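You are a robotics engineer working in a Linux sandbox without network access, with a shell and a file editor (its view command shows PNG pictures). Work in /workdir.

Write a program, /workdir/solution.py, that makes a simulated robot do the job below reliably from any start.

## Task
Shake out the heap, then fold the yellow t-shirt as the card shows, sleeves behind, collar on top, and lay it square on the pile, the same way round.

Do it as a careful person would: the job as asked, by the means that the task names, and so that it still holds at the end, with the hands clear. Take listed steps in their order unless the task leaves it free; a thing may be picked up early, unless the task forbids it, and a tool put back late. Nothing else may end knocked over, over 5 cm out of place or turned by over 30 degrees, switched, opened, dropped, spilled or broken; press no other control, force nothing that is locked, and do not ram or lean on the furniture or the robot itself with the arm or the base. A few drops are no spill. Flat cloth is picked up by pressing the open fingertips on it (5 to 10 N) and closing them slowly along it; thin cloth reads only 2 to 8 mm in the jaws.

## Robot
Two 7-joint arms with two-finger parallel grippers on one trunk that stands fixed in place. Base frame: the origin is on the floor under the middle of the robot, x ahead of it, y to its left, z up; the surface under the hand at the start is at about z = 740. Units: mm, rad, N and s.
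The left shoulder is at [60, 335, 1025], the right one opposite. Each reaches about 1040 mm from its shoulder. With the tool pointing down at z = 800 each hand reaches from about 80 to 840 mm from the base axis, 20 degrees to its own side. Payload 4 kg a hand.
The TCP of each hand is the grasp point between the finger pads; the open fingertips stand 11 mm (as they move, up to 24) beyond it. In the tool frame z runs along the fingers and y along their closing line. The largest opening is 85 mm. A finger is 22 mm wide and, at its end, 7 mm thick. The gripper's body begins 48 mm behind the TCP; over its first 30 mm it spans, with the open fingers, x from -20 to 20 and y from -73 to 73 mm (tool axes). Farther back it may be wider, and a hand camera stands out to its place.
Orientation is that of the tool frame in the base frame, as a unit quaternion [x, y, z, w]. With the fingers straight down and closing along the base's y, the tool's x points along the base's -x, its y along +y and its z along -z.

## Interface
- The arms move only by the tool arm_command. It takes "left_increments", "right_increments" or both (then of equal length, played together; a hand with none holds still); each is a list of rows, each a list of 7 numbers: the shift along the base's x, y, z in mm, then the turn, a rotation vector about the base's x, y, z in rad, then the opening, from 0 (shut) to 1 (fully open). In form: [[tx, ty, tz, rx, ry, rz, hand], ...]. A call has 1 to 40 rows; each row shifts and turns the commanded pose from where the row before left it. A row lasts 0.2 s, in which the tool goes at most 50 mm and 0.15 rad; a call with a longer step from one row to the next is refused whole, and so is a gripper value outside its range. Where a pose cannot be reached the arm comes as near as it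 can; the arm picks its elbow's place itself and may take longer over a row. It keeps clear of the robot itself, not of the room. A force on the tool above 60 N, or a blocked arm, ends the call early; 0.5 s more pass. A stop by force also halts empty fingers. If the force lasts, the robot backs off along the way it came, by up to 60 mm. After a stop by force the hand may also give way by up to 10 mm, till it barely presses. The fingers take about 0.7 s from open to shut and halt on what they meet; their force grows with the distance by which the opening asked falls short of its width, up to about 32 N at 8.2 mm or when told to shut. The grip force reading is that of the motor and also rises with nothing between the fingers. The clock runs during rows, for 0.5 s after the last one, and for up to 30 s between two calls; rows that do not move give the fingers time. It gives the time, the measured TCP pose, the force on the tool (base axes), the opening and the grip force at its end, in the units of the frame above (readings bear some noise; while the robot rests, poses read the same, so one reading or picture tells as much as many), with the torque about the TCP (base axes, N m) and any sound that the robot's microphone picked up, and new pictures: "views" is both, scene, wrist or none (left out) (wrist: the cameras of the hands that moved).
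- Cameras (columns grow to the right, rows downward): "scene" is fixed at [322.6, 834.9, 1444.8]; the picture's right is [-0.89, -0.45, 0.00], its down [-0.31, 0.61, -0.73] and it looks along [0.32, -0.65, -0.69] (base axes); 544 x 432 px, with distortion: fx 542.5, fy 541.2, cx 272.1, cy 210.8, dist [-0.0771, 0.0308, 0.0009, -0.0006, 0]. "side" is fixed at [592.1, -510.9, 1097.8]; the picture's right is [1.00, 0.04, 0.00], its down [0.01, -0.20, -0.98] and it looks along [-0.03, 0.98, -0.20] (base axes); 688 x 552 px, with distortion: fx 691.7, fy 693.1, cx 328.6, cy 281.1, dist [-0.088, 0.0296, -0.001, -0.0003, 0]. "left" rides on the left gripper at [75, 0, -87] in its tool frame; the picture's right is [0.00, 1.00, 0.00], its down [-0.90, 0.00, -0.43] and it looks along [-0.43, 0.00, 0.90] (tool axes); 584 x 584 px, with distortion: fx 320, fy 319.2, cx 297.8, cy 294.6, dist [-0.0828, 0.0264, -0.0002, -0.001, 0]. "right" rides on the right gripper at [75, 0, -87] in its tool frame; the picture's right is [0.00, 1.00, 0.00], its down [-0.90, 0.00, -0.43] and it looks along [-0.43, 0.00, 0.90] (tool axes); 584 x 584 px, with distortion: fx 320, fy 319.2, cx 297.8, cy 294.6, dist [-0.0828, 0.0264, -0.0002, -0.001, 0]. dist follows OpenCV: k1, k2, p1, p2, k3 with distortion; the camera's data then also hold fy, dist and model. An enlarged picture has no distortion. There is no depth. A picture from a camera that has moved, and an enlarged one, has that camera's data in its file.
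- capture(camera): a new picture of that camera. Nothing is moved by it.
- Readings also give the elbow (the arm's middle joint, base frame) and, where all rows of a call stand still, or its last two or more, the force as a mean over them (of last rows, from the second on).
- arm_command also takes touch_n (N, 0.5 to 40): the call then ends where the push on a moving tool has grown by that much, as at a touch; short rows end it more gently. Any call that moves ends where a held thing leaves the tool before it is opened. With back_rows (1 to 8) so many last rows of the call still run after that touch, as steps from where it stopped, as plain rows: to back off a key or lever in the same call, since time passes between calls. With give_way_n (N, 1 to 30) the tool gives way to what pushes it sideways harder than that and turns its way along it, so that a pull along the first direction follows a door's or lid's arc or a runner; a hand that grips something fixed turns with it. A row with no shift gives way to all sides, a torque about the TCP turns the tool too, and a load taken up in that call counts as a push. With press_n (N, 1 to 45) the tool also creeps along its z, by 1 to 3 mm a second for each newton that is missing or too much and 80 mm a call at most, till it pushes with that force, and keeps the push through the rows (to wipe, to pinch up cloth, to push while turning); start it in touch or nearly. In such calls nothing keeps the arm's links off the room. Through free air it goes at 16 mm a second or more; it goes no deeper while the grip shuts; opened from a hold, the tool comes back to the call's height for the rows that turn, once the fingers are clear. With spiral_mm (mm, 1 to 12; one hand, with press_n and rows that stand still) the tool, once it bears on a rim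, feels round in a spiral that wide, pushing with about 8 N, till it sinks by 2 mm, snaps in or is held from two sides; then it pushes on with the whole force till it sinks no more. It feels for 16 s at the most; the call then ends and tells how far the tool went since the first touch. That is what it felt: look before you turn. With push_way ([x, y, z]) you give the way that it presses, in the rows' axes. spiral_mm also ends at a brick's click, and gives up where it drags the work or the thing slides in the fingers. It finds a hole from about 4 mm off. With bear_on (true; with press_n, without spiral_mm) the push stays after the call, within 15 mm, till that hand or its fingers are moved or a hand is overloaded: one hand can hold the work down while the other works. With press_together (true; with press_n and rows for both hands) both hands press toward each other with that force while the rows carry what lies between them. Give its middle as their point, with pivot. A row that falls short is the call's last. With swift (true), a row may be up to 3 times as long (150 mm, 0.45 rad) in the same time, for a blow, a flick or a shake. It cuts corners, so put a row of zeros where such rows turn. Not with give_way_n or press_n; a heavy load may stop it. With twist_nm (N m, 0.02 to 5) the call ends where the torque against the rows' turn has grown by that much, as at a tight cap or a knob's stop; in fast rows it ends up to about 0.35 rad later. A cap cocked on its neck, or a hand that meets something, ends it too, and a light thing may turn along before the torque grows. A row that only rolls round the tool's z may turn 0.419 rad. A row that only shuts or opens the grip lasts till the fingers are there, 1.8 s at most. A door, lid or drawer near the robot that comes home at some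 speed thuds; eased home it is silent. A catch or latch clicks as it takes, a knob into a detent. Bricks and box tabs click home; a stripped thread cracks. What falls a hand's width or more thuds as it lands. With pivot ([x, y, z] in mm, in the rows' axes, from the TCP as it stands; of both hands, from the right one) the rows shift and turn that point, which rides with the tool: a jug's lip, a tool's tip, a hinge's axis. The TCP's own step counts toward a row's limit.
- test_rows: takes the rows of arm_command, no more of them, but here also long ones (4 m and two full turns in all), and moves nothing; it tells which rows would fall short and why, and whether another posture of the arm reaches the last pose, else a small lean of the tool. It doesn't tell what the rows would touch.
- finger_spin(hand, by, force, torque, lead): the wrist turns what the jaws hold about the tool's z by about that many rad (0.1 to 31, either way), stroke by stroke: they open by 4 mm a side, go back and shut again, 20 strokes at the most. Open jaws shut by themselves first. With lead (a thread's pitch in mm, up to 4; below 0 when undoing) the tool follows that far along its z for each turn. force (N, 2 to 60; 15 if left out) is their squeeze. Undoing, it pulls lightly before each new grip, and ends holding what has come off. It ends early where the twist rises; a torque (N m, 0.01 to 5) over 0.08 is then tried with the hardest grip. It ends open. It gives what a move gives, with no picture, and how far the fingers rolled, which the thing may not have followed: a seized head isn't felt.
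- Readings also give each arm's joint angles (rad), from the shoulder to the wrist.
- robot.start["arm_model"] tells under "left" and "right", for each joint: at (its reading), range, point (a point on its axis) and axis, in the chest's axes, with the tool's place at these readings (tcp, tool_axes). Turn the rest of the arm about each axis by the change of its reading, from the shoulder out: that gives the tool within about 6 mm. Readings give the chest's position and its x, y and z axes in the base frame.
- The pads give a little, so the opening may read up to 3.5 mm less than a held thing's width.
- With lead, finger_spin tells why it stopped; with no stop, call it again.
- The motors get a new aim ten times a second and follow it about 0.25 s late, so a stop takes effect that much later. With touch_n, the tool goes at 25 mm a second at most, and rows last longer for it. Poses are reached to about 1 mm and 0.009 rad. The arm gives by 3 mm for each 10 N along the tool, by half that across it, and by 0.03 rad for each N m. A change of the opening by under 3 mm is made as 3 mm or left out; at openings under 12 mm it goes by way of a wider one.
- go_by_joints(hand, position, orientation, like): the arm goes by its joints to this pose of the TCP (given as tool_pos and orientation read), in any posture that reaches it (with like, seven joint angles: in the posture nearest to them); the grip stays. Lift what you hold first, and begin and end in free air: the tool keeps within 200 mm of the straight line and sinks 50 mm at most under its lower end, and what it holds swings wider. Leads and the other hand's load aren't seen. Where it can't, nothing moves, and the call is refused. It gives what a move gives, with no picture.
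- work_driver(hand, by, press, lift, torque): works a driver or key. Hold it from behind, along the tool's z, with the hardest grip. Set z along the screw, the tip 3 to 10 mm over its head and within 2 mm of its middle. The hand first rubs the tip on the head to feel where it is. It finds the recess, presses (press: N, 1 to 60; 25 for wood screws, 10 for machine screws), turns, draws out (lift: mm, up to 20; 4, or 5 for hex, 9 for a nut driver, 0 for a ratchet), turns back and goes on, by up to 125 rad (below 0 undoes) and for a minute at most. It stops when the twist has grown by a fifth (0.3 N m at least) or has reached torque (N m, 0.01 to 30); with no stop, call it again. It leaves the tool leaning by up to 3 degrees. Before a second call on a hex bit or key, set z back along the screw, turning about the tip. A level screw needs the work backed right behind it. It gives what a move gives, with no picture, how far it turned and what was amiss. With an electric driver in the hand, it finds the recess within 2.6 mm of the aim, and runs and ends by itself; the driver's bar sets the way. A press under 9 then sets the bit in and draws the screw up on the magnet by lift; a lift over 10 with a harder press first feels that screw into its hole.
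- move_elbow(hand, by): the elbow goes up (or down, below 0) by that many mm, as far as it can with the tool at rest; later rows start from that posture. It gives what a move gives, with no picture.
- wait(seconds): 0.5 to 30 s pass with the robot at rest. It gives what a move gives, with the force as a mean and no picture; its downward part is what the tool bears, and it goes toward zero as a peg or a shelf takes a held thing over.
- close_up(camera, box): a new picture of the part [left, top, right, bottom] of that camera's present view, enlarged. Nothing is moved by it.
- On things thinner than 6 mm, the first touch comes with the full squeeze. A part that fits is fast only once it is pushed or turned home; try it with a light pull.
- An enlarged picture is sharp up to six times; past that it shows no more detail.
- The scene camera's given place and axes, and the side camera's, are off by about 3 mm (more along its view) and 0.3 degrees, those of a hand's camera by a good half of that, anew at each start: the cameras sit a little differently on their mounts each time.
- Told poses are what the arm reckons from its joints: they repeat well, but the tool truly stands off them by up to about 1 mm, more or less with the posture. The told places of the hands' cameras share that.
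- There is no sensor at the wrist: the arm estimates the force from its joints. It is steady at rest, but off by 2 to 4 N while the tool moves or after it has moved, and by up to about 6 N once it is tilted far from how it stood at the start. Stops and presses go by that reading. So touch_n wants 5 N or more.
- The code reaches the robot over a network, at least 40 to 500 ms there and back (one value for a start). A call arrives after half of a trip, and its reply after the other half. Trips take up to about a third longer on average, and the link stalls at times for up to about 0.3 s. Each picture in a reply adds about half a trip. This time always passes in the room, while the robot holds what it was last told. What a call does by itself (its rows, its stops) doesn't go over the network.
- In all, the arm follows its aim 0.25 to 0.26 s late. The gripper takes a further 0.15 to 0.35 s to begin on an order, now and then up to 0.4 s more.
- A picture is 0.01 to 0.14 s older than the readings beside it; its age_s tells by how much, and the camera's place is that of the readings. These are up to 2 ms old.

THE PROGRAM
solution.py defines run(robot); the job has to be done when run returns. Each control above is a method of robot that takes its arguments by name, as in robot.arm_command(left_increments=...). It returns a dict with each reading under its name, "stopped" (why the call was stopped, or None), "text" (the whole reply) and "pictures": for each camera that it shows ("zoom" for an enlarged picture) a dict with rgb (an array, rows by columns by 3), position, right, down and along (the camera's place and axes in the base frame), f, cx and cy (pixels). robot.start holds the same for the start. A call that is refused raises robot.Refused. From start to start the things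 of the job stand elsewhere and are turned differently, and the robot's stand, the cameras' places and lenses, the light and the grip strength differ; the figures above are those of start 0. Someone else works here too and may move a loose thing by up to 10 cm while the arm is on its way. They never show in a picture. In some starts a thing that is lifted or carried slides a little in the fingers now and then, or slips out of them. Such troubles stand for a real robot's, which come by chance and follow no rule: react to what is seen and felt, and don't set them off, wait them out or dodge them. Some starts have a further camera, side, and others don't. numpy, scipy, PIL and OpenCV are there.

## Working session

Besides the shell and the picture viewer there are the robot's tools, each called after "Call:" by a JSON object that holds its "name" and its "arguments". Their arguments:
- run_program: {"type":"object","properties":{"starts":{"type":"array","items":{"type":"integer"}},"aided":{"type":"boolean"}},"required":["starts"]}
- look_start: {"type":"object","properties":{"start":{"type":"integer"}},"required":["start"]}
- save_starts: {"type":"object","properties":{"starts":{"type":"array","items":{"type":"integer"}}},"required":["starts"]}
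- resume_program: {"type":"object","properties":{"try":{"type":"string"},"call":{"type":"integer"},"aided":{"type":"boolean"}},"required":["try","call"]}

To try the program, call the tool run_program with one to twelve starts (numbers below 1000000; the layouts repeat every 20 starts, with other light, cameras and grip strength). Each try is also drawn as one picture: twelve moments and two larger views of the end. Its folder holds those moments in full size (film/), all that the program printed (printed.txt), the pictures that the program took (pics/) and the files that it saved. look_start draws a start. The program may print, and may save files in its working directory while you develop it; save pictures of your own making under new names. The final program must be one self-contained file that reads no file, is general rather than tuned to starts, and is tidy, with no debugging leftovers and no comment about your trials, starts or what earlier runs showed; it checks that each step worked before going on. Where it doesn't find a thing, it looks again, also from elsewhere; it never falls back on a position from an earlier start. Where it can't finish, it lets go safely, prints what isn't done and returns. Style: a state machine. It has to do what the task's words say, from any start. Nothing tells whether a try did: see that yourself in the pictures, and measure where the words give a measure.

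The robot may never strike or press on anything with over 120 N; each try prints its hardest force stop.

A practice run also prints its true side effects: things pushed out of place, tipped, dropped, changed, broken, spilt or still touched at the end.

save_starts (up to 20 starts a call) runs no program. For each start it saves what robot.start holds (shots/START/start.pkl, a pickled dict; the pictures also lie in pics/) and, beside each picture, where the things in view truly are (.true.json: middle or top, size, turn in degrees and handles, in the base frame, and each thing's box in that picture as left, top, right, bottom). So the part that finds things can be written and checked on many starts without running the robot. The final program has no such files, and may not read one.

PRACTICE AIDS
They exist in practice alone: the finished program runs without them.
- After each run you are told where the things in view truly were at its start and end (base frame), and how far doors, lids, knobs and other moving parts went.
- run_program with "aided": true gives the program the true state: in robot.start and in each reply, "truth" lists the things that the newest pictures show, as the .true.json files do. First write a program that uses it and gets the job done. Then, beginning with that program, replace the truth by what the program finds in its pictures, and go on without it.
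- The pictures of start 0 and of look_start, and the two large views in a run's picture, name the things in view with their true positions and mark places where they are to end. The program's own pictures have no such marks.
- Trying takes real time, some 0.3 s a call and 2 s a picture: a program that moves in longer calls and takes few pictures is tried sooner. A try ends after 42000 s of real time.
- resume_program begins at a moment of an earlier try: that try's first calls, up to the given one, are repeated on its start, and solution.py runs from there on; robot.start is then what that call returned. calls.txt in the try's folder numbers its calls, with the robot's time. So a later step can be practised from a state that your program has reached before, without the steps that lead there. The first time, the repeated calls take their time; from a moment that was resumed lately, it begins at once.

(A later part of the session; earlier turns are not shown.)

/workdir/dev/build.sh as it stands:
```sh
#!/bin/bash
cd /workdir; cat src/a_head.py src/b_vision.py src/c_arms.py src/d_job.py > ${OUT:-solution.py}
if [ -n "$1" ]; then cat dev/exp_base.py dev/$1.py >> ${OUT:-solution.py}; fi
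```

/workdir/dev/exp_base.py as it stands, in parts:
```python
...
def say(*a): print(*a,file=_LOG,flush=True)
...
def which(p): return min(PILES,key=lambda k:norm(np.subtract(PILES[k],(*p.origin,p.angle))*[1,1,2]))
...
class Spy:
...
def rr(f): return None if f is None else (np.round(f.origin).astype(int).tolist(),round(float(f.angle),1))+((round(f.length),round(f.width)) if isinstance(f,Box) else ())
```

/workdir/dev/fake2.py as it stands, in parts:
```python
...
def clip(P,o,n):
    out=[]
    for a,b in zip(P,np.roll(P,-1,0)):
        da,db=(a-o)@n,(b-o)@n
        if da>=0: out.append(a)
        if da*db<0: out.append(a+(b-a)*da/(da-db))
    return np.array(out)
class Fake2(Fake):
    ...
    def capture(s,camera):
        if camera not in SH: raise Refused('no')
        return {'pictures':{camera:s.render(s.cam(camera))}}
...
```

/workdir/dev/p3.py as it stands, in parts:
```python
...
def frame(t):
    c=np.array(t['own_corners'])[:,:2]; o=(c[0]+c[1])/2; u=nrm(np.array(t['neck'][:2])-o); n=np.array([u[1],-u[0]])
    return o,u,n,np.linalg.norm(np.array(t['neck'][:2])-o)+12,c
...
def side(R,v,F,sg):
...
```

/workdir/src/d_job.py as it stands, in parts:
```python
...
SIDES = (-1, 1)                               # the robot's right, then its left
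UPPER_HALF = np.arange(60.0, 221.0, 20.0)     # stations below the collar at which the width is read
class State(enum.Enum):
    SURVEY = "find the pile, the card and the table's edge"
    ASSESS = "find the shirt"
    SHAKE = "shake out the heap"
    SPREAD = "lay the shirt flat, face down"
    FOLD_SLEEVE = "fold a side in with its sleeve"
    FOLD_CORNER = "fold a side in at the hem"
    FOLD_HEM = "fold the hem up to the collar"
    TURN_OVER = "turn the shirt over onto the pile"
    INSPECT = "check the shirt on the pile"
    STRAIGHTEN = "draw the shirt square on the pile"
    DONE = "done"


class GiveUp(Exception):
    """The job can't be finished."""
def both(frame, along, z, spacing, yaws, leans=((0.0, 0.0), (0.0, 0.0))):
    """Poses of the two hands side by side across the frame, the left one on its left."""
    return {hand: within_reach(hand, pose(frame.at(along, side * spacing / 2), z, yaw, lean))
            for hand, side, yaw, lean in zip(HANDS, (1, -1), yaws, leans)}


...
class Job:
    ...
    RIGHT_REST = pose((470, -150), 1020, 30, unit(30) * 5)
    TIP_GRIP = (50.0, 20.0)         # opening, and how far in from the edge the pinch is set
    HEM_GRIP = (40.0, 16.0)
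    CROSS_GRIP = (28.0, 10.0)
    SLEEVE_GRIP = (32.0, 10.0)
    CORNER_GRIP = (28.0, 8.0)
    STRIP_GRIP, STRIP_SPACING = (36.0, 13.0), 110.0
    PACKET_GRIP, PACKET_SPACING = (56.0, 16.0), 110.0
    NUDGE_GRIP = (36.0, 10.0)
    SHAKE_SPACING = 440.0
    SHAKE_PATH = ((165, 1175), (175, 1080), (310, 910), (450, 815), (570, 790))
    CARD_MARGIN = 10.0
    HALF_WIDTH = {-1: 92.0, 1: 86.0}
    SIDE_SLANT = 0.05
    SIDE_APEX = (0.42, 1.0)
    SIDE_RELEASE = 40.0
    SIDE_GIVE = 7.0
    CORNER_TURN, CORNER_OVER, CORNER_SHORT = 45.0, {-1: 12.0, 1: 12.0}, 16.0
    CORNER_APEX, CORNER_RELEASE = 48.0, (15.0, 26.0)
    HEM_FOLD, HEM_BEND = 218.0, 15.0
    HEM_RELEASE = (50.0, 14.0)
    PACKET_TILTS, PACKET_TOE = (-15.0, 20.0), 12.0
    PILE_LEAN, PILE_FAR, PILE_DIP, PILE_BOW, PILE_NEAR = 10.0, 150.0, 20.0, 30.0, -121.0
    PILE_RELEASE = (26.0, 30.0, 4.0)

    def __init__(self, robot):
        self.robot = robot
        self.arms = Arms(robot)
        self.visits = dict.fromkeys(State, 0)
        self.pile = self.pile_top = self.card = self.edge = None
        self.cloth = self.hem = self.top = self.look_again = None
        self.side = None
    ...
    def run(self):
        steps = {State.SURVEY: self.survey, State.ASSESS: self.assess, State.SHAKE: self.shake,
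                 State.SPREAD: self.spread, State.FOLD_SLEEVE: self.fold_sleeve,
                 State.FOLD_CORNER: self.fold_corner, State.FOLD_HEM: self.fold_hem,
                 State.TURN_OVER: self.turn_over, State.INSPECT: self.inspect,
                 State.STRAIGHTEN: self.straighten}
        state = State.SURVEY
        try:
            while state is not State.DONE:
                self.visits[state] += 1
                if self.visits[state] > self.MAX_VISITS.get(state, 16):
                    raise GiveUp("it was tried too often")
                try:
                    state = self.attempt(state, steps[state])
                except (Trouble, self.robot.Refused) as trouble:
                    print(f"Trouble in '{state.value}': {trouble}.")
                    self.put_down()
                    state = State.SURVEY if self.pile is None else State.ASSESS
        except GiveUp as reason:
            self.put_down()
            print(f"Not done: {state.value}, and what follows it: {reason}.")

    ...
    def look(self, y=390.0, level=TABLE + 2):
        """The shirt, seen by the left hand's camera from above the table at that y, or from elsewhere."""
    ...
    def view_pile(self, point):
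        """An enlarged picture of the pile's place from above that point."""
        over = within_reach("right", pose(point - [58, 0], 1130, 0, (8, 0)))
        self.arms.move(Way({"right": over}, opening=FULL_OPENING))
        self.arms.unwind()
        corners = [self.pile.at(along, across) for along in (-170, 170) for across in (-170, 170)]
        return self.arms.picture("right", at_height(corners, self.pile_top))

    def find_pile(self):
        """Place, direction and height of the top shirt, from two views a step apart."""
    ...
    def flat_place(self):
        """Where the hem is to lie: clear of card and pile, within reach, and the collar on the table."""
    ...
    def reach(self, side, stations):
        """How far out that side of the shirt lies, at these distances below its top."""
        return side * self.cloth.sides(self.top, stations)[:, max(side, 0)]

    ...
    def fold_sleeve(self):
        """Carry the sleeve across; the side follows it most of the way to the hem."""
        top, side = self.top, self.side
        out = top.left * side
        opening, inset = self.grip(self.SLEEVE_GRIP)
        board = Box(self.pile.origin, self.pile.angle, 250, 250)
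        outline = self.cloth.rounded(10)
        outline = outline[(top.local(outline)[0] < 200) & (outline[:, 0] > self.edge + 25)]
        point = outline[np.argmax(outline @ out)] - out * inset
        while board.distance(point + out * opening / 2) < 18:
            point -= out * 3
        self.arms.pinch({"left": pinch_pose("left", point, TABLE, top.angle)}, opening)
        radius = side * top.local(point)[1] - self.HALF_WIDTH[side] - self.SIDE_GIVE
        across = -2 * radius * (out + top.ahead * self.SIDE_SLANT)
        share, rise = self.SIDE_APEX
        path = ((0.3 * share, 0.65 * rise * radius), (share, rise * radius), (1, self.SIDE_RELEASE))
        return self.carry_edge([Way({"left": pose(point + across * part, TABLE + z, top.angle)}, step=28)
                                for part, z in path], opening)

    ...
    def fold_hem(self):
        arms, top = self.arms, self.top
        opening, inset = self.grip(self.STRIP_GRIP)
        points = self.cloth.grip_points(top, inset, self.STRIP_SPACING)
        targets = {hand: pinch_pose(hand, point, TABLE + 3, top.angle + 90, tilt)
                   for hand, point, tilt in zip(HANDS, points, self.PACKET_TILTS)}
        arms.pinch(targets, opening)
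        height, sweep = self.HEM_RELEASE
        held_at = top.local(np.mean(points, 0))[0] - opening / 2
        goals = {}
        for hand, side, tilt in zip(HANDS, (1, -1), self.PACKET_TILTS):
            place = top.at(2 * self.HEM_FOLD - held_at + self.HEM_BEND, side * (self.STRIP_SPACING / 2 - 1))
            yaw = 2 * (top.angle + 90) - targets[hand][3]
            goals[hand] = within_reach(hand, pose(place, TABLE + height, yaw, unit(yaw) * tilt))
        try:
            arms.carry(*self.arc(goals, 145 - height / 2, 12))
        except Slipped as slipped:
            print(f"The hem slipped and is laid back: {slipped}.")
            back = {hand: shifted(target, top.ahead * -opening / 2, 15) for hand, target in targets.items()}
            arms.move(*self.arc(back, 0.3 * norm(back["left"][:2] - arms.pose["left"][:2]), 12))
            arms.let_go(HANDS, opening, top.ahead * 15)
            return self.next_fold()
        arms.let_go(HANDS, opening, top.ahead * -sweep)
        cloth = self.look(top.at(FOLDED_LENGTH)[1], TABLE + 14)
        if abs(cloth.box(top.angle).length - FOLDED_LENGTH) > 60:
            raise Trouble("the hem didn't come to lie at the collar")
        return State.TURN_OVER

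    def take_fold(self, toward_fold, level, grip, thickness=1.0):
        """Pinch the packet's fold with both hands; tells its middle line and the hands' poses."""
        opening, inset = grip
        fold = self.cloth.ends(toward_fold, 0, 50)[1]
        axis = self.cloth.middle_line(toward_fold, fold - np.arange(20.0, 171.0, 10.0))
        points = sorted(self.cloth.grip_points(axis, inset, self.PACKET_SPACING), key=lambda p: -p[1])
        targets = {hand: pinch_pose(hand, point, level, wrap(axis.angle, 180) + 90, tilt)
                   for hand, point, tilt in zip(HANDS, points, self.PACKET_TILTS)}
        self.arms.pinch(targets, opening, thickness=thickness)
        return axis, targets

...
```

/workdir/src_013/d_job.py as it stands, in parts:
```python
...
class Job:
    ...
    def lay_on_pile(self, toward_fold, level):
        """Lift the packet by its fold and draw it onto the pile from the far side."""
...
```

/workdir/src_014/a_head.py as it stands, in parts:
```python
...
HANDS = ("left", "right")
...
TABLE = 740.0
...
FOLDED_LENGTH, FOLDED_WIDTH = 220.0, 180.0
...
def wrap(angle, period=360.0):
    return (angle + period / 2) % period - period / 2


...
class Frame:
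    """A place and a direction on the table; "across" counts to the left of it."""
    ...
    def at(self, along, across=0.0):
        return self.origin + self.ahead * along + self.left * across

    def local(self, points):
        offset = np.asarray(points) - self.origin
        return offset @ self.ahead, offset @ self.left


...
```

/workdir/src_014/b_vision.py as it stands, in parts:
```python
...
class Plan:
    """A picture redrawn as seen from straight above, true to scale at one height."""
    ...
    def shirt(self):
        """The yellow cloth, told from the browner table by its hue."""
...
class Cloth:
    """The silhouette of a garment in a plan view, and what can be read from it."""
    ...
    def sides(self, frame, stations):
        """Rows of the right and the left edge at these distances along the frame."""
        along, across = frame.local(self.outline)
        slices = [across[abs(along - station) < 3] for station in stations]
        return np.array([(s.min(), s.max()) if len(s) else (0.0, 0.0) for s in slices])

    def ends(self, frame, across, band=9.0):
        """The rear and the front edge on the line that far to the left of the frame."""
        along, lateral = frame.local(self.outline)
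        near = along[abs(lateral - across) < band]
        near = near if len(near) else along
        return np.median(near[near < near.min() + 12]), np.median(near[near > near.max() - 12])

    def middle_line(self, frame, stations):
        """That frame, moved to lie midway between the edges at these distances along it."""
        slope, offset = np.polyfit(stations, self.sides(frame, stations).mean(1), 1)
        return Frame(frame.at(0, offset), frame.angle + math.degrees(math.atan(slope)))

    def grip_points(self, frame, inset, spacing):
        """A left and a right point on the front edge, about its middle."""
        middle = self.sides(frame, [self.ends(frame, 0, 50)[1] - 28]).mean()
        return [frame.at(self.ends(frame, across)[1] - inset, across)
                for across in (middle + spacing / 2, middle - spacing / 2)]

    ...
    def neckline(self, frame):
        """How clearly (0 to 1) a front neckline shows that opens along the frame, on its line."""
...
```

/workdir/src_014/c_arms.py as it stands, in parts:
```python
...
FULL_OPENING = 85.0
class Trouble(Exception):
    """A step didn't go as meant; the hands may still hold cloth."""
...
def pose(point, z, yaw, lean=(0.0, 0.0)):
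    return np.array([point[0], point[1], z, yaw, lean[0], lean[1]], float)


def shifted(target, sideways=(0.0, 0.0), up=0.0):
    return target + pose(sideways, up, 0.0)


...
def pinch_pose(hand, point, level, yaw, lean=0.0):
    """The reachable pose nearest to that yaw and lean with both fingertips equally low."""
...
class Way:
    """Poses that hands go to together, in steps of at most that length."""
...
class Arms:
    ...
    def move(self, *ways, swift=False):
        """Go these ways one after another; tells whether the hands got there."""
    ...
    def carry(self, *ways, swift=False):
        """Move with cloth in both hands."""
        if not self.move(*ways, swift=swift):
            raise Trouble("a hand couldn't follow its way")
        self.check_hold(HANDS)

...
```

```bash
cd /workdir && python3 - <<'E'
import re
s=open('src/d_job.py').read()
s=s.replace('''    STRAIGHTEN = "draw the shirt square on the pile"
''','''    LAY_AGAIN = "lay the shirt square on the pile"
''')
s=s.replace("State.STRAIGHTEN: self.straighten}","State.LAY_AGAIN: self.lay_again}")
s=s.replace("NUDGE_GRIP = (36.0, 10.0)","PILE_GRIP = (36.0, 10.0)         # shallow, so as not to catch the shirt below")
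s=s.replace("    HALF_WIDTH = {-1: 92.0, 1: 86.0}\n","    FIRST_HALF_WIDTH, STRIP_WIDTH = 98.0, 181.0\n")
s=s.replace("HEM_FOLD, HEM_BEND = 218.0, 15.0","HEM_FOLD, HEM_BEND, HEM_ASKEW = 213.0, 15.0, 8.0")
s=s.replace("10.0, 150.0, 20.0, 30.0, -121.0\n    PILE_RELEASE = (26.0, 30.0, 4.0)","10.0, 150.0, 20.0, 30.0, -119.0\n    PILE_ASIDE = -4.0\n    PILE_RELEASE = (56.0, 36.0, 34.0, 0.0)")
s=s.replace('''        radius = side * top.local(point)[1] - self.HALF_WIDTH[side] - self.SIDE_GIVE
''','''        half = self.FIRST_HALF_WIDTH
        if side == SIDES[1]:
            # The second side makes up the width, as far as the collar stays in the middle.
            half = np.clip(self.STRIP_WIDTH - np.median(self.reach(-side, UPPER_HALF[:3])), 80, 96)
        radius = side * top.local(point)[1] - half - self.SIDE_GIVE
''')
s=s.replace("""            place = top.at(2 * self.HEM_FOLD - held_at + self.HEM_BEND, side * (self.STRIP_SPACING / 2 - 1))
""","""            place = top.at(2 * self.HEM_FOLD - held_at + self.HEM_BEND + side * self.HEM_ASKEW / 2,
                           side * (self.STRIP_SPACING / 2 - 1))
""")
i=s.index("    def take_fold(")
s=s[:i]+'''    def lay_on_pile(self, toward_fold, level, grip, thickness=1.0):
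        """Lift the packet by its fold and draw it onto the pile from the far side."""
        arms = self.arms
        opening, inset = grip
        fold = self.cloth.ends(toward_fold, 0, 50)[1]
        axis = self.cloth.middle_line(toward_fold, fold - np.arange(20.0, 171.0, 10.0))
        left, right = sorted(self.cloth.grip_points(axis, inset, self.PACKET_SPACING), key=lambda p: -p[1])
        start = Frame((left + right) / 2, wrap(axis.angle, 180))
        targets = {hand: pinch_pose(hand, point, level, start.angle + 90, tilt)
                   for hand, point, tilt in zip(HANDS, (left, right), self.PACKET_TILTS)}
        arms.pinch(targets, opening, thickness=thickness)
        tilts = np.array([targets[hand][4:] @ start.left for hand in HANDS])
        skew = (left - right) @ axis.ahead
        held = inset + opening / 2
        hanging = FOLDED_LENGTH + 5 - held
        high = self.pile_top + hanging + 40

        def over(frame, along, z, collar, toe=1.0, lean=0.0):
            """The hands' poses with the collar lying behind (-1), below (0) or ahead of them (1)."""
            leans = [frame.left * tilt + frame.ahead * lean
                     for tilt in tilts + np.array([-1, 1]) * self.PACKET_TOE * toe]
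            poses = both(frame, along, z, self.PACKET_SPACING, [frame.angle + 90] * 2, leans)
            # Each hand keeps its own distance from the collar, so that the shirt hangs plumb.
            turn = math.pi / 2 * collar
            return {hand: shifted(poses[hand], frame.ahead * -math.sin(turn) * side * skew / 2,
                                  math.cos(turn) * side * skew / 2) for hand, side in zip(HANDS, (1, -1))}

        pile = Frame(self.pile.at(0, self.PILE_ASIDE), self.pile.angle)
        collar = -round(axis.ahead @ start.ahead)
        arms.carry(Way(over(start, 8 * collar, level + 37, collar, 0), step=18),
                   Way(over(start, 50 * collar, level + 132, collar / 2, 0.5)),
                   Way(over(start, 70 * collar, high, 0)), Way(over(pile, self.PILE_FAR, high, 0), step=35))
        # The ends dip behind the pile; its edge then draws both halves taut.
        opening, height, sweep, rise = self.PILE_RELEASE
        first, last = np.array([self.PILE_FAR, hanging - self.PILE_DIP]), np.array([held + self.PILE_NEAR, height])
        ways = []
        for part in np.linspace(0, 1, 9):
            along, z = first + (last - first) * part + [0, 0.63 * self.PILE_BOW * math.sin(math.pi * part)]
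            ways.append(Way(over(pile, along, self.pile_top + z, part, 1 - part, self.PILE_LEAN * part), step=20))
        arms.carry(*ways)
        arms.let_go(HANDS, opening, pile.ahead * -sweep, rise)
        return State.INSPECT

    def turn_over(self):
        self.find_pile()
        return self.lay_on_pile(self.top, TABLE + 8, self.PACKET_GRIP, 1.0 if self.arms.misses else 4.0)

    def look_on_pile(self):
        self.look_again = self.look_on_pile
        self.arms.move(Way({"left": pose((600, 400), 1000, 45)}, opening=FULL_OPENING))
        self.cloth = Plan(self.view_pile(self.pile.origin), self.pile_top + 16).shirt()
        if self.cloth is None:
            raise Trouble("the shirt isn't on the pile")
        return self.cloth

    def inspect(self):
        cloth = self.look_on_pile()
        box = cloth.box(self.pile.angle)
        along, across = self.pile.local(box.origin)
        turn = wrap(box.angle - self.pile.angle)
        print(f"On the pile: {box.width:.0f} x {box.length:.0f}, at {along:.0f}, {across:.0f},"
              f" turn {turn:.0f}; neck {cloth.neckline(self.pile):.2f}.")
        if max(abs(along), abs(across), 2 * abs(turn)) > 15 and self.visits[State.LAY_AGAIN] < 2:
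            return State.LAY_AGAIN
        return State.DONE

    def lay_again(self):
        return self.lay_on_pile(self.cloth.box(self.pile.angle + 180), self.pile_top + 10, self.PILE_GRIP)


def run(robot):
    Job(robot).run()
'''
open('src/d_job.py','w').write(s)
E
cat > dev/exp11.py <<'E'


RA,RB,RC=(56,36,34,0),(30,32,26,0),(40,38,32,-4)
VAR={ # layout: overrides
 2:dict(PILE_RELEASE=RA,AGAIN=1),
 4:dict(PILE_RELEASE=RB,AGAIN=1),
 7:dict(PILE_RELEASE=RC),
 0:dict(PILE_RELEASE=RB),
 3:dict(PILE_RELEASE=RC,AGAIN=1),
 14:dict(PILE_RELEASE=RB),
 15:dict(PILE_RELEASE=RA),
 6:dict(PILE_RELEASE=RA),
 10:dict(PILE_RELEASE=RB,AGAIN=1),
 13:dict(PILE_RELEASE=RC,AGAIN=1),
 16:dict(PILE_RELEASE=RA,AGAIN=1),
 17:dict(PILE_RELEASE=RC),
}
class Exp(Job):
    AGAIN=0
    MAX_VISITS={State.SHAKE:3,State.SPREAD:4,State.FOLD_SLEEVE:5,State.FOLD_CORNER:5,State.TURN_OVER:3}
    def __init__(self,robot):
        Job.__init__(self,robot); A=self.arms; p0,l0=A.pinch,A.let_go
        def pinch(t,o,**kw):
            say('     targets',{h:np.round(v).astype(int).tolist() for h,v in t.items()}); return p0(t,o,**kw)
        def let_go(*a,**kw):
            if self.visits[State.TURN_OVER]: self.snap('side','left','right')
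            return l0(*a,**kw)
        A.pinch,A.let_go=pinch,let_go
    def snap(self,*cams):
        for c in cams:
            try: self.robot.capture(camera=c)
            except self.robot.Refused: pass
    def edges(self): return self.cloth.sides(self.top,np.arange(20.,421,40)).round().astype(int).T.tolist()
    def survey(self):
        s=Job.survey(self); k=which(self.pile); v=VAR.get(k,{}); say('     layout',k,v)
        for a,b in v.items(): setattr(self,a,b)
        say('     pile',rr(self.pile),round(self.pile_top,1),'edge',self.edge,'place',rr(self.flat_place())); return s
    def assess(self):
        if self.visits[State.FOLD_HEM]: self.look(); raise GiveUp('exp end')
        s=Job.assess(self); say('     assess',s.name,'hem',rr(self.hem),'face_up',self.face_up,'top',rr(self.top))
        return s
    def fold_sleeve(self):
        say('     sleeve',self.side,self.edges()); return Job.fold_sleeve(self)
    def fold_corner(self):
        say('     corner',self.side,'top',rr(self.top),self.edges()); return Job.fold_corner(self)
    def fold_hem(self):
        say('     strip top',rr(self.top),self.edges())
        s=Job.fold_hem(self); say('     packet',rr(self.cloth.box(self.top.angle))); return s
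    def inspect(self):
        say('     pile',rr(self.pile),round(self.pile_top,1))
        s=Job.inspect(self); self.view_pile(self.pile.origin+[0,-90])
        if self.visits[State.LAY_AGAIN]: return State.DONE
        return State.LAY_AGAIN if self.AGAIN else s
_nk=Cloth.neckline
def _neckline(self,frame):
    v=_nk(self,frame); say('     neckline',round(v,2),round(frame.angle)); return v
Cloth.neckline=_neckline
def run(robot):
    j=Exp(Spy(robot)); j.robot.job=j
    try: j.run()
    except Exception: say(traceback.format_exc()); print('CRASH',traceback.format_exc()[-60:])
E
sed -n '80,$p' dev/fake2.py; dev/build.sh exp11; python3 dev/fake2.py 2 3 10 13 16 14 2>&1 | tail -80 | cut -c1-200
```

```text
if __name__=='__main__':
    src=open('/workdir/solution.py').read()
    for k in map(int,sys.argv[1:]):
        d=f'/tmp/dry/{k}'; os.system(f'rm -rf {d}; mkdir -p {d}'); os.chdir(d); g={'__name__':'sol'}
        import types; m=types.ModuleType('sol'); sys.modules['sol']=m; exec(compile(src,'solution.py','exec'),m.__dict__)
        print('==',k); f=Fake2(k); m.run(f); print('   time',round(f.st['time_s']),'calls',f.n,'pile',f.pile)
        if os.path.exists('log.txt'):
            L=open('log.txt').read().split('\n')
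            for i,l in enumerate(L):
                if 'WARN' in l: print('  ',L[i-1][:L[i-1].find('t=')],l.strip())
   go_by_joints left
   go_by_joints left
   go_by_joints left
On the pile: 179 x 218, at -2, 8, turn 0; neck 1.00.
   go_by_joints left
   go_by_joints left
On the pile: 179 x 218, at 2, -4, turn 0; neck 1.00.
   go_by_joints left
   time 166 calls 67 pile (array([613.,  -4.]), 10.0)
   [shake] #26  > WARN {'right j2': 0.14}
   [spread.pinch] #33  > WARN {'gap': (-53, 'upper', 'fore', 11, 16)}
   [spread.pinch] #34  > WARN {'gap': (-12, 'upper', 'fore', 0, 7)}
   [spread] #35  > WARN {'gap': (-31, 'upper', 'fore', 1, 17)}
   [spread] #37  > WARN {'left j2': 0.0}
   [fold_sleeve.pinch] #44  > WARN {'left j2': 0.14}
   [fold_corner.pinch] #62  > WARN {'left sing': np.float64(0.18)}
   [fold_corner.pinch] #63  > WARN {'left sing': np.float64(0.18)}
== 3
On the pile: 179 x 218, at -2, 8, turn -0; neck 1.00.
On the pile: 179 x 218, at 2, -4, turn -0; neck 1.00.
   time 169 calls 68 pile (array([615.,  -6.]), -17.0)
   [shake] #23  > WARN {'right j2': 0.13}
   [spread.pinch] #29  > WARN {'gap': (-53, 'upper', 'fore', 11, 16)}
   [spread.pinch] #30  > WARN {'gap': (-12, 'upper', 'fore', 6, 7)}
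   [spread] #31  > WARN {'gap': (-32, 'upper', 'fore', 1, 17)}
   [spread] #33  > WARN {'left j2': -0.0}
   [assess.shows_front] #39  > WARN {'left j2': -0.16}
   [fold_sleeve.pinch] #41  > WARN {'left j2': -0.16}
   [fold_sleeve.look] #53  > WARN {'left j2': 0.14}
   [fold_corner.pinch] #57  > WARN {'left sing': np.float64(0.13)}
   [fold_corner.pinch] #58  > WARN {'left sing': np.float64(0.13)}
   [fold_corner] #59  > WARN {'left sing': np.float64(0.17)}
== 10
On the pile: 180 x 219, at -2, 8, turn 0; neck 1.00.
On the pile: 180 x 219, at 2, -4, turn 0; neck 1.00.
   time 174 calls 68 pile (array([632.,  -5.]), 14.0)
   [shake] #23  > WARN {'right j2': 0.13}
   [spread.pinch] #29  > WARN {'left j2': 0.12}
   [spread] #33  > WARN {'left j2': -0.03}
   [assess.shows_front] #39  > WARN {'left j2': -0.19}
   [fold_sleeve.pinch] #41  > WARN {'left j2': -0.18}
   [fold_sleeve.look] #45  > WARN {'left j2': 0.13}
   [fold_sleeve.look] #53  > WARN {'left j2': 0.12}
   [fold_corner.pinch] #57  > WARN {'left sing': np.float64(0.13)}
   [fold_corner.pinch] #58  > WARN {'left sing': np.float64(0.13)}
   [fold_corner] #59  > WARN {'left sing': np.float64(0.16)}
   [fold_hem.look] #77  > WARN {'left j2': 0.11}
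== 13
On the pile: 179 x 218, at -2, 8, turn 0; neck 1.00.
On the pile: 179 x 218, at 2, -4, turn 0; neck 1.00.
   time 170 calls 67 pile (array([526.,  -3.]), 15.0)
   [shake] #23  > WARN {'right j2': 0.12}
   [spread.pinch] #29  > WARN {'left j2': 0.11}
   [fold_sleeve.pinch] #39  > WARN {'left j2': 0.11}
   [fold_corner.pinch] #55  > WARN {'left sing': np.float64(0.15)}
   [fold_corner.pinch] #56  > WARN {'left sing': np.float64(0.15)}
== 16
On the pile: 179 x 218, at -2, 8, turn -0; neck 1.00.
On the pile: 178 x 218, at 2, -4, turn 0; neck 1.00.
   time 167 calls 67 pile (array([594.,  -1.]), -8.0)
   [shake] #23  > WARN {'right j2': 0.14}
   [spread.pinch] #29  > WARN {'left j2': 0.13}
   [spread] #33  > WARN {'left j2': 0.03}
   [fold_sleeve.pinch] #39  > WARN {'left j2': 0.13}
   [fold_corner.pinch] #55  > WARN {'left sing': np.float64(0.15)}
   [fold_corner.pinch] #56  > WARN {'left sing': np.float64(0.15)}
== 14
On the pile: 179 x 219, at -2, 8, turn 0; neck 1.00.
   time 147 calls 60 pile (array([575.,  -8.]), -20.0)
   [shake] #23  > WARN {'right j2': 0.14}
   [spread.pinch] #29  > WARN {'gap': (-52, 'upper', 'fore', 11, 16)}
   [spread.pinch] #30  > WARN {'gap': (-11, 'upper', 'fore', 6, 7)}
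   [spread] #31  > WARN {'gap': (-31, 'upper', 'fore', 1, 17)}
   [spread] #33  > WARN {'left j2': -0.08}
   [assess.shows_front] #39  > WARN {'left j2': -0.21}
   [fold_sleeve.pinch] #41  > WARN {'left j2': -0.19}
   [fold_sleeve.look] #53  > WARN {'left j2': 0.14}
   [fold_corner.pinch] #57  > WARN {'left sing': np.float64(0.19)}
   [fold_corner.pinch] #58  > WARN {'left sing': np.float64(0.19)}
   [fold_hem.look] #77  > WARN {'left j2': 0.12}
```

Call:
{"name": "run_program", "arguments": {"starts": [102,104,107,100,103,114,115,106,110,113,116,117], "aided": true}}

```text
start 102: the program ran to its end; ended at 246 s after 126 calls; force stops 0; side effects: none; picture: runs/015_start102/film.png
truly, at the start (base frame, mm): small yellow t-shirt middle [569.0, 439.0, 772.0], its own corners (two of the hem, then the upper outer ends) [[490.0, 434.0, 741.0], [562.0, 443.0, 741.0], [618.0, 341.0, 741.0], [514.0, 516.0, 741.0]], the middle of its top edge [653.0, 417.0, 745.0], 20% lying open; small folded blue t-shirt middle [613.0, -4.0, 785.0], turned -80.0 degrees; small folded cream t-shirt middle [615.0, -6.0, 764.0], turned -83.0 degrees; shirt pile board middle [613.0, -9.0, 747.0], turned -82.0 degrees
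truly, at the end (base frame, mm): small yellow t-shirt middle [611.0, -7.0, 810.0], its own corners (two of the hem, then the upper outer ends) [[652.0, 18.0, 797.0], [734.0, -56.0, 810.0], [609.0, 27.0, 812.0], [684.0, 92.0, 788.0]], the middle of its top edge [698.0, -18.0, 826.0], 28% lying open; small folded blue t-shirt middle [627.0, -12.0, 785.0], turned -87.0 degrees; t-shirt folding card middle [945.0, 442.0, 873.0], turned -91.0 degrees; small folded cream t-shirt middle [615.0, -6.0, 764.0], turned -83.0 degrees; shirt pile board middle [613.0, -9.0, 747.0], turned -82.0 degrees
On the pile: 190 x 222, at -14, 1, turn 1; neck 0.86.
Missed in 'lay the shirt square on the pile': the left hand caught too little cloth.
On the pile: 217 x 226, at 7, 5, turn -6; neck 0.42.

start 104: the program ran to its end; ended at 287 s after 118 calls; force stops 0; side effects: none; picture: runs/015_start104/film.png
truly, at the start (base frame, mm): small yellow t-shirt middle [569.0, 439.0, 772.0], its own corners (two of the hem, then the upper outer ends) [[490.0, 434.0, 741.0], [562.0, 443.0, 741.0], [618.0, 341.0, 741.0], [514.0, 516.0, 741.0]], the middle of its top edge [653.0, 417.0, 745.0], 20% lying open; small folded blue t-shirt middle [536.0, -6.0, 785.0], turned -97.0 degrees; small folded cream t-shirt middle [533.0, -21.0, 764.0], turned -100.0 degrees; shirt pile board middle [534.0, -11.0, 747.0], turned -99.0 degrees
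truly, at the end (base frame, mm): small yellow t-shirt middle [523.0, 0.0, 810.0], its own corners (two of the hem, then the upper outer ends) [[625.0, 10.0, 803.0], [629.0, -93.0, 808.0], [556.0, 37.0, 819.0], [537.0, -43.0, 803.0]], the middle of its top edge [628.0, 18.0, 805.0], 27% lying open; t-shirt folding card middle [863.0, 342.0, 873.0], turned -81.0 degrees; small folded blue t-shirt middle [535.0, -6.0, 785.0], turned -97.0 degrees; small folded cream t-shirt middle [533.0, -21.0, 764.0], turned -100.0 degrees; shirt pile board middle [534.0, -11.0, 747.0], turned -99.0 degrees
On the pile: 191 x 224, at -3, -0, turn 5; neck 0.74.
On the pile: 203 x 223, at -3, -0, turn 5; neck 0.81.

start 107: the program ran to its end; ended at 192 s after 103 calls; force stops 0; side effects: none; picture: runs/015_start107/film.png
truly, at the start (base frame, mm): small yellow t-shirt middle [569.0, 439.0, 772.0], its own corners (two of the hem, then the upper outer ends) [[490.0, 434.0, 741.0], [562.0, 443.0, 741.0], [618.0, 341.0, 741.0], [514.0, 516.0, 741.0]], the middle of its top edge [653.0, 417.0, 745.0], 20% lying open; small folded blue t-shirt middle [606.0, -1.0, 785.0], turned -66.0 degrees; small folded cream t-shirt middle [608.0, -10.0, 764.0], turned -68.0 degrees; shirt pile board middle [607.0, -6.0, 747.0], turned -67.0 degrees
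truly, at the end (base frame, mm): small yellow t-shirt middle [586.0, -13.0, 810.0], its own corners (two of the hem, then the upper outer ends) [[678.0, 53.0, 813.0], [707.0, -7.0, 807.0], [596.0, 31.0, 808.0], [611.0, -64.0, 806.0]], the middle of its top edge [681.0, 31.0, 814.0], 26% lying open; t-shirt folding card middle [889.0, 449.0, 873.0], turned -105.0 degrees; small folded blue t-shirt middle [606.0, -1.0, 785.0], turned -66.0 degrees; small folded cream t-shirt middle [608.0, -10.0, 764.0], turned -68.0 degrees; shirt pile board middle [607.0, -6.0, 747.0], turned -67.0 degrees
On the pile: 180 x 219, at -11, -7, turn -2; neck 0.84.

start 100: the program ran to its end; ended at 265 s after 110 calls; force stops 0; side effects: none; picture: runs/015_start100/film.png
truly, at the start (base frame, mm): small yellow t-shirt middle [569.0, 439.0, 772.0], its own corners (two of the hem, then the upper outer ends) [[490.0, 434.0, 741.0], [562.0, 443.0, 741.0], [618.0, 341.0, 741.0], [514.0, 516.0, 741.0]], the middle of its top edge [653.0, 417.0, 745.0], 20% lying open; small folded blue t-shirt middle [511.0, -29.0, 785.0], turned -92.0 degrees; small folded cream t-shirt middle [509.0, -40.0, 764.0], turned -95.0 degrees; shirt pile board middle [509.0, -34.0, 747.0], turned -93.0 degrees
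truly, at the end (base frame, mm): small yellow t-shirt middle [485.0, -30.0, 809.0], its own corners (two of the hem, then the upper outer ends) [[609.0, 3.0, 812.0], [602.0, -87.0, 812.0], [487.0, -1.0, 809.0], [498.0, -91.0, 806.0]], the middle of its top edge [587.0, -17.0, 814.0], 26% lying open; t-shirt folding card middle [899.0, 372.0, 873.0], turned -79.0 degrees; small folded blue t-shirt middle [511.0, -29.0, 785.0], turned -92.0 degrees; small folded cream t-shirt middle [509.0, -40.0, 764.0], turned -95.0 degrees; shirt pile board middle [509.0, -34.0, 747.0], turned -93.0 degrees
Missed in 'fold a side in at the hem': the left hand caught too little cloth.
On the pile: 179 x 221, at -8, -2, turn 2; neck 1.00.

start 103: the program ran to its end; ended at 269 s after 118 calls; force stops 0; side effects: none; picture: runs/015_start103/film.png
truly, at the start (base frame, mm): small yellow t-shirt middle [569.0, 439.0, 772.0], its own corners (two of the hem, then the upper outer ends) [[490.0, 434.0, 741.0], [562.0, 443.0, 741.0], [618.0, 341.0, 741.0], [514.0, 516.0, 741.0]], the middle of its top edge [653.0, 417.0, 745.0], 20% lying open; small folded blue t-shirt middle [615.0, -6.0, 785.0], turned -107.0 degrees; small folded cream t-shirt middle [610.0, -13.0, 764.0], turned -110.0 degrees; shirt pile board middle [612.0, -10.0, 747.0], turned -108.0 degrees
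truly, at the end (base frame, mm): small yellow t-shirt middle [596.0, -7.0, 808.0], its own corners (two of the hem, then the upper outer ends) [[718.0, -8.0, 807.0], [682.0, -107.0, 805.0], [615.0, -1.0, 819.0], [628.0, -9.0, 800.0]], the middle of its top edge [690.0, -41.0, 808.0], 28% lying open; t-shirt folding card middle [877.0, 475.0, 873.0], turned -101.0 degrees; small folded blue t-shirt middle [615.0, -6.0, 785.0], turned -107.0 degrees; small folded cream t-shirt middle [610.0, -13.0, 764.0], turned -110.0 degrees; shirt pile board middle [612.0, -10.0, 747.0], turned -108.0 degrees
On the pile: 193 x 220, at -10, -5, turn -2; neck 0.86.
On the pile: 202 x 216, at -8, -5, turn -4; neck 0.88.

start 114: the program ran to its end; ended at 192 s after 103 calls; force stops 0; side effects: none; picture: runs/015_start114/film.png
truly, at the start (base frame, mm): small yellow t-shirt middle [569.0, 439.0, 772.0], its own corners (two of the hem, then the upper outer ends) [[490.0, 434.0, 741.0], [562.0, 443.0, 741.0], [618.0, 341.0, 741.0], [514.0, 516.0, 741.0]], the middle of its top edge [653.0, 417.0, 745.0], 20% lying open; small folded blue t-shirt middle [575.0, -8.0, 785.0], turned -110.0 degrees; small folded cream t-shirt middle [569.0, -12.0, 764.0], turned -113.0 degrees; shirt pile board middle [572.0, -12.0, 747.0], turned -112.0 degrees; t-shirt folding card middle [885.0, 447.0, 873.0], turned -90.0 degrees
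truly, at the end (base frame, mm): small yellow t-shirt middle [560.0, -9.0, 809.0], its own corners (two of the hem, then the upper outer ends) [[682.0, -22.0, 804.0], [627.0, -113.0, 807.0], [595.0, 27.0, 809.0], [562.0, -58.0, 810.0]], the middle of its top edge [660.0, -44.0, 811.0], 27% lying open; t-shirt folding card middle [892.0, 449.0, 873.0], turned -88.0 degrees; small folded blue t-shirt middle [575.0, -8.0, 785.0], turned -110.0 degrees; small folded cream t-shirt middle [569.0, -12.0, 764.0], turned -113.0 degrees; shirt pile board middle [572.0, -12.0, 747.0], turned -112.0 degrees
On the pile: 196 x 219, at -2, -7, turn -3; neck 0.98.

start 115: the program ran to its end; ended at 230 s after 103 calls; force stops 0; side effects: none; picture: runs/015_start115/film.png
truly, at the start (base frame, mm): small yellow t-shirt middle [569.0, 439.0, 772.0], its own corners (two of the hem, then the upper outer ends) [[490.0, 434.0, 741.0], [562.0, 443.0, 741.0], [618.0, 341.0, 741.0], [514.0, 516.0, 741.0]], the middle of its top edge [653.0, 417.0, 745.0], 20% lying open; small folded blue t-shirt middle [593.0, -19.0, 785.0], turned -75.0 degrees; small folded cream t-shirt middle [595.0, -21.0, 764.0], turned -78.0 degrees; shirt pile board middle [593.0, -24.0, 747.0], turned -76.0 degrees
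truly, at the end (base frame, mm): small yellow t-shirt middle [566.0, -25.0, 812.0], its own corners (two of the hem, then the upper outer ends) [[676.0, 34.0, 804.0], [664.0, -58.0, 812.0], [559.0, 30.0, 815.0], [576.0, -80.0, 815.0]], the middle of its top edge [662.0, 7.0, 818.0], 24% lying open; t-shirt folding card middle [877.0, 472.0, 873.0], turned -92.0 degrees; small folded blue t-shirt middle [593.0, -19.0, 785.0], turned -75.0 degrees; small folded cream t-shirt middle [595.0, -21.0, 764.0], turned -78.0 degrees; shirt pile board middle [593.0, -24.0, 747.0], turned -76.0 degrees
On the pile: 177 x 221, at -12, -1, turn 2; neck 0.84.

start 106: the program ran to its end; ended at 220 s after 102 calls; force stops 0; side effects: none; picture: runs/015_start106/film.png
truly, at the start (base frame, mm): small yellow t-shirt middle [563.0, 421.0, 772.0], its own corners (two of the hem, then the upper outer ends) [[642.0, 425.0, 741.0], [570.0, 416.0, 741.0], [514.0, 519.0, 741.0], [618.0, 344.0, 741.0]], the middle of its top edge [479.0, 443.0, 745.0], 20% lying open; small folded blue t-shirt middle [596.0, -9.0, 785.0], turned -73.0 degrees; small folded cream t-shirt middle [598.0, -12.0, 764.0], turned -76.0 degrees; shirt pile board middle [596.0, -14.0, 747.0], turned -74.0 degrees
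truly, at the end (base frame, mm): small yellow t-shirt middle [583.0, -10.0, 813.0], its own corners (two of the hem, then the upper outer ends) [[656.0, 49.0, 797.0], [663.0, -21.0, 797.0], [588.0, 40.0, 822.0], [635.0, -18.0, 823.0]], the middle of its top edge [701.0, 29.0, 797.0], 27% lying open; t-shirt folding card middle [890.0, 355.0, 873.0], turned -92.0 degrees; small folded blue t-shirt middle [596.0, -9.0, 785.0], turned -73.0 degrees; small folded cream t-shirt middle [598.0, -12.0, 764.0], turned -76.0 degrees; shirt pile board middle [596.0, -14.0, 747.0], turned -74.0 degrees
On the pile: 183 x 240, at 3, 1, turn 1; neck 0.78.

start 110: the program ran to its end; ended at 179 s after 73 calls; force stops 0; side effects: none; picture: runs/015_start110/film.png
truly, at the start (base frame, mm): small yellow t-shirt middle [563.0, 421.0, 772.0], its own corners (two of the hem, then the upper outer ends) [[642.0, 425.0, 741.0], [570.0, 416.0, 741.0], [514.0, 519.0, 741.0], [618.0, 344.0, 741.0]], the middle of its top edge [479.0, 443.0, 745.0], 20% lying open; small folded blue t-shirt middle [632.0, -5.0, 785.0], turned -76.0 degrees; small folded cream t-shirt middle [634.0, -7.0, 764.0], turned -78.0 degrees; shirt pile board middle [632.0, -10.0, 747.0], turned -77.0 degrees
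truly, at the end (base frame, mm): small yellow t-shirt middle [535.0, 407.0, 748.0], its own corners (two of the hem, then the upper outer ends) [[377.0, 211.0, 753.0], [689.0, 198.0, 746.0], [706.0, 525.0, 748.0], [327.0, 504.0, 742.0]], the middle of its top edge [536.0, 417.0, 742.0], 73% lying open; small folded blue t-shirt middle [632.0, -5.0, 785.0], turned -76.0 degrees; small folded cream t-shirt middle [634.0, -7.0, 764.0], turned -78.0 degrees; shirt pile board middle [632.0, -10.0, 747.0], turned -77.0 degrees
Not done: lay the shirt flat, face down, and what follows it: it was tried too often.

start 113: the program ran to its end; ended at 215 s after 117 calls; force stops 0; side effects: none; picture: runs/015_start113/film.png
truly, at the start (base frame, mm): small yellow t-shirt middle [563.0, 421.0, 772.0], its own corners (two of the hem, then the upper outer ends) [[642.0, 425.0, 741.0], [570.0, 416.0, 741.0], [514.0, 519.0, 741.0], [618.0, 344.0, 741.0]], the middle of its top edge [479.0, 443.0, 745.0], 20% lying open; small folded blue t-shirt middle [526.0, -3.0, 785.0], turned -75.0 degrees; small folded cream t-shirt middle [528.0, -5.0, 764.0], turned -77.0 degrees; shirt pile board middle [526.0, -8.0, 747.0], turned -76.0 degrees
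truly, at the end (base frame, mm): small yellow t-shirt middle [512.0, -3.0, 810.0], its own corners (two of the hem, then the upper outer ends) [[590.0, 19.0, 811.0], [626.0, -21.0, 802.0], [522.0, 48.0, 820.0], [567.0, 11.0, 817.0]], the middle of its top edge [616.0, 33.0, 797.0], 27% lying open; t-shirt folding card middle [876.0, 457.0, 873.0], turned -77.0 degrees; small folded blue t-shirt middle [525.0, -3.0, 785.0], turned -75.0 degrees; small folded cream t-shirt middle [528.0, -5.0, 764.0], turned -77.0 degrees; shirt pile board middle [526.0, -8.0, 747.0], turned -76.0 degrees
On the pile: 180 x 232, at -2, -4, turn -3; neck 0.86.
On the pile: 188 x 228, at -3, 0, turn 3; neck 0.82.

start 116: the program ran to its end; ended at 207 s after 110 calls; force stops 0; side effects: none; picture: runs/015_start116/film.png
truly, at the start (base frame, mm): small yellow t-shirt middle [563.0, 421.0, 772.0], its own corners (two of the hem, then the upper outer ends) [[642.0, 425.0, 741.0], [570.0, 416.0, 741.0], [514.0, 519.0, 741.0], [618.0, 344.0, 741.0]], the middle of its top edge [479.0, 443.0, 745.0], 20% lying open; small folded blue t-shirt middle [594.0, -1.0, 785.0], turned -98.0 degrees; small folded cream t-shirt middle [592.0, -15.0, 764.0], turned -101.0 degrees; shirt pile board middle [593.0, -6.0, 747.0], turned -99.0 degrees
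truly, at the end (base frame, mm): small yellow t-shirt middle [584.0, 5.0, 811.0], its own corners (two of the hem, then the upper outer ends) [[679.0, 26.0, 797.0], [651.0, -39.0, 802.0], [619.0, 42.0, 819.0], [625.0, -55.0, 816.0]], the middle of its top edge [710.0, -4.0, 797.0], 28% lying open; t-shirt folding card middle [911.0, 303.0, 873.0], turned -89.0 degrees; small folded blue t-shirt middle [594.0, -1.0, 785.0], turned -98.0 degrees; small folded cream t-shirt middle [592.0, -15.0, 764.0], turned -101.0 degrees; shirt pile board middle [592.0, -6.0, 747.0], turned -99.0 degrees
On the pile: 180 x 243, at 2, -3, turn 2; neck 0.84.
On the pile: 185 x 241, at 3, 4, turn 3; neck 0.79.

start 117: the program ran to its end; ended at 208 s after 104 calls; force stops 0; side effects: none; picture: runs/015_start117/film.png
truly, at the start (base frame, mm): small yellow t-shirt middle [563.0, 421.0, 772.0], its own corners (two of the hem, then the upper outer ends) [[642.0, 425.0, 741.0], [570.0, 416.0, 741.0], [514.0, 519.0, 741.0], [618.0, 344.0, 741.0]], the middle of its top edge [479.0, 443.0, 745.0], 20% lying open; small folded blue t-shirt middle [609.0, -15.0, 785.0], turned -88.0 degrees; small folded cream t-shirt middle [609.0, -23.0, 764.0], turned -90.0 degrees; shirt pile board middle [608.0, -20.0, 747.0], turned -89.0 degrees
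truly, at the end (base frame, mm): small yellow t-shirt middle [595.0, -20.0, 811.0], its own corners (two of the hem, then the upper outer ends) [[656.0, 32.0, 813.0], [676.0, -56.0, 805.0], [625.0, 27.0, 826.0], [643.0, -73.0, 814.0]], the middle of its top edge [722.0, -10.0, 797.0], 28% lying open; t-shirt folding card middle [893.0, 362.0, 873.0], turned -80.0 degrees; small folded blue t-shirt middle [609.0, -15.0, 785.0], turned -87.0 degrees; small folded cream t-shirt middle [609.0, -23.0, 764.0], turned -90.0 degrees; shirt pile board middle [608.0, -20.0, 747.0], turned -89.0 degrees
Trouble in 'lay the shirt flat, face down': stopped in row 5 (right hand): the held thing left the tool; the commanded pose is now the measured one.
On the pile: 183 x 240, at 3, -6, turn 2; neck 0.94.
```

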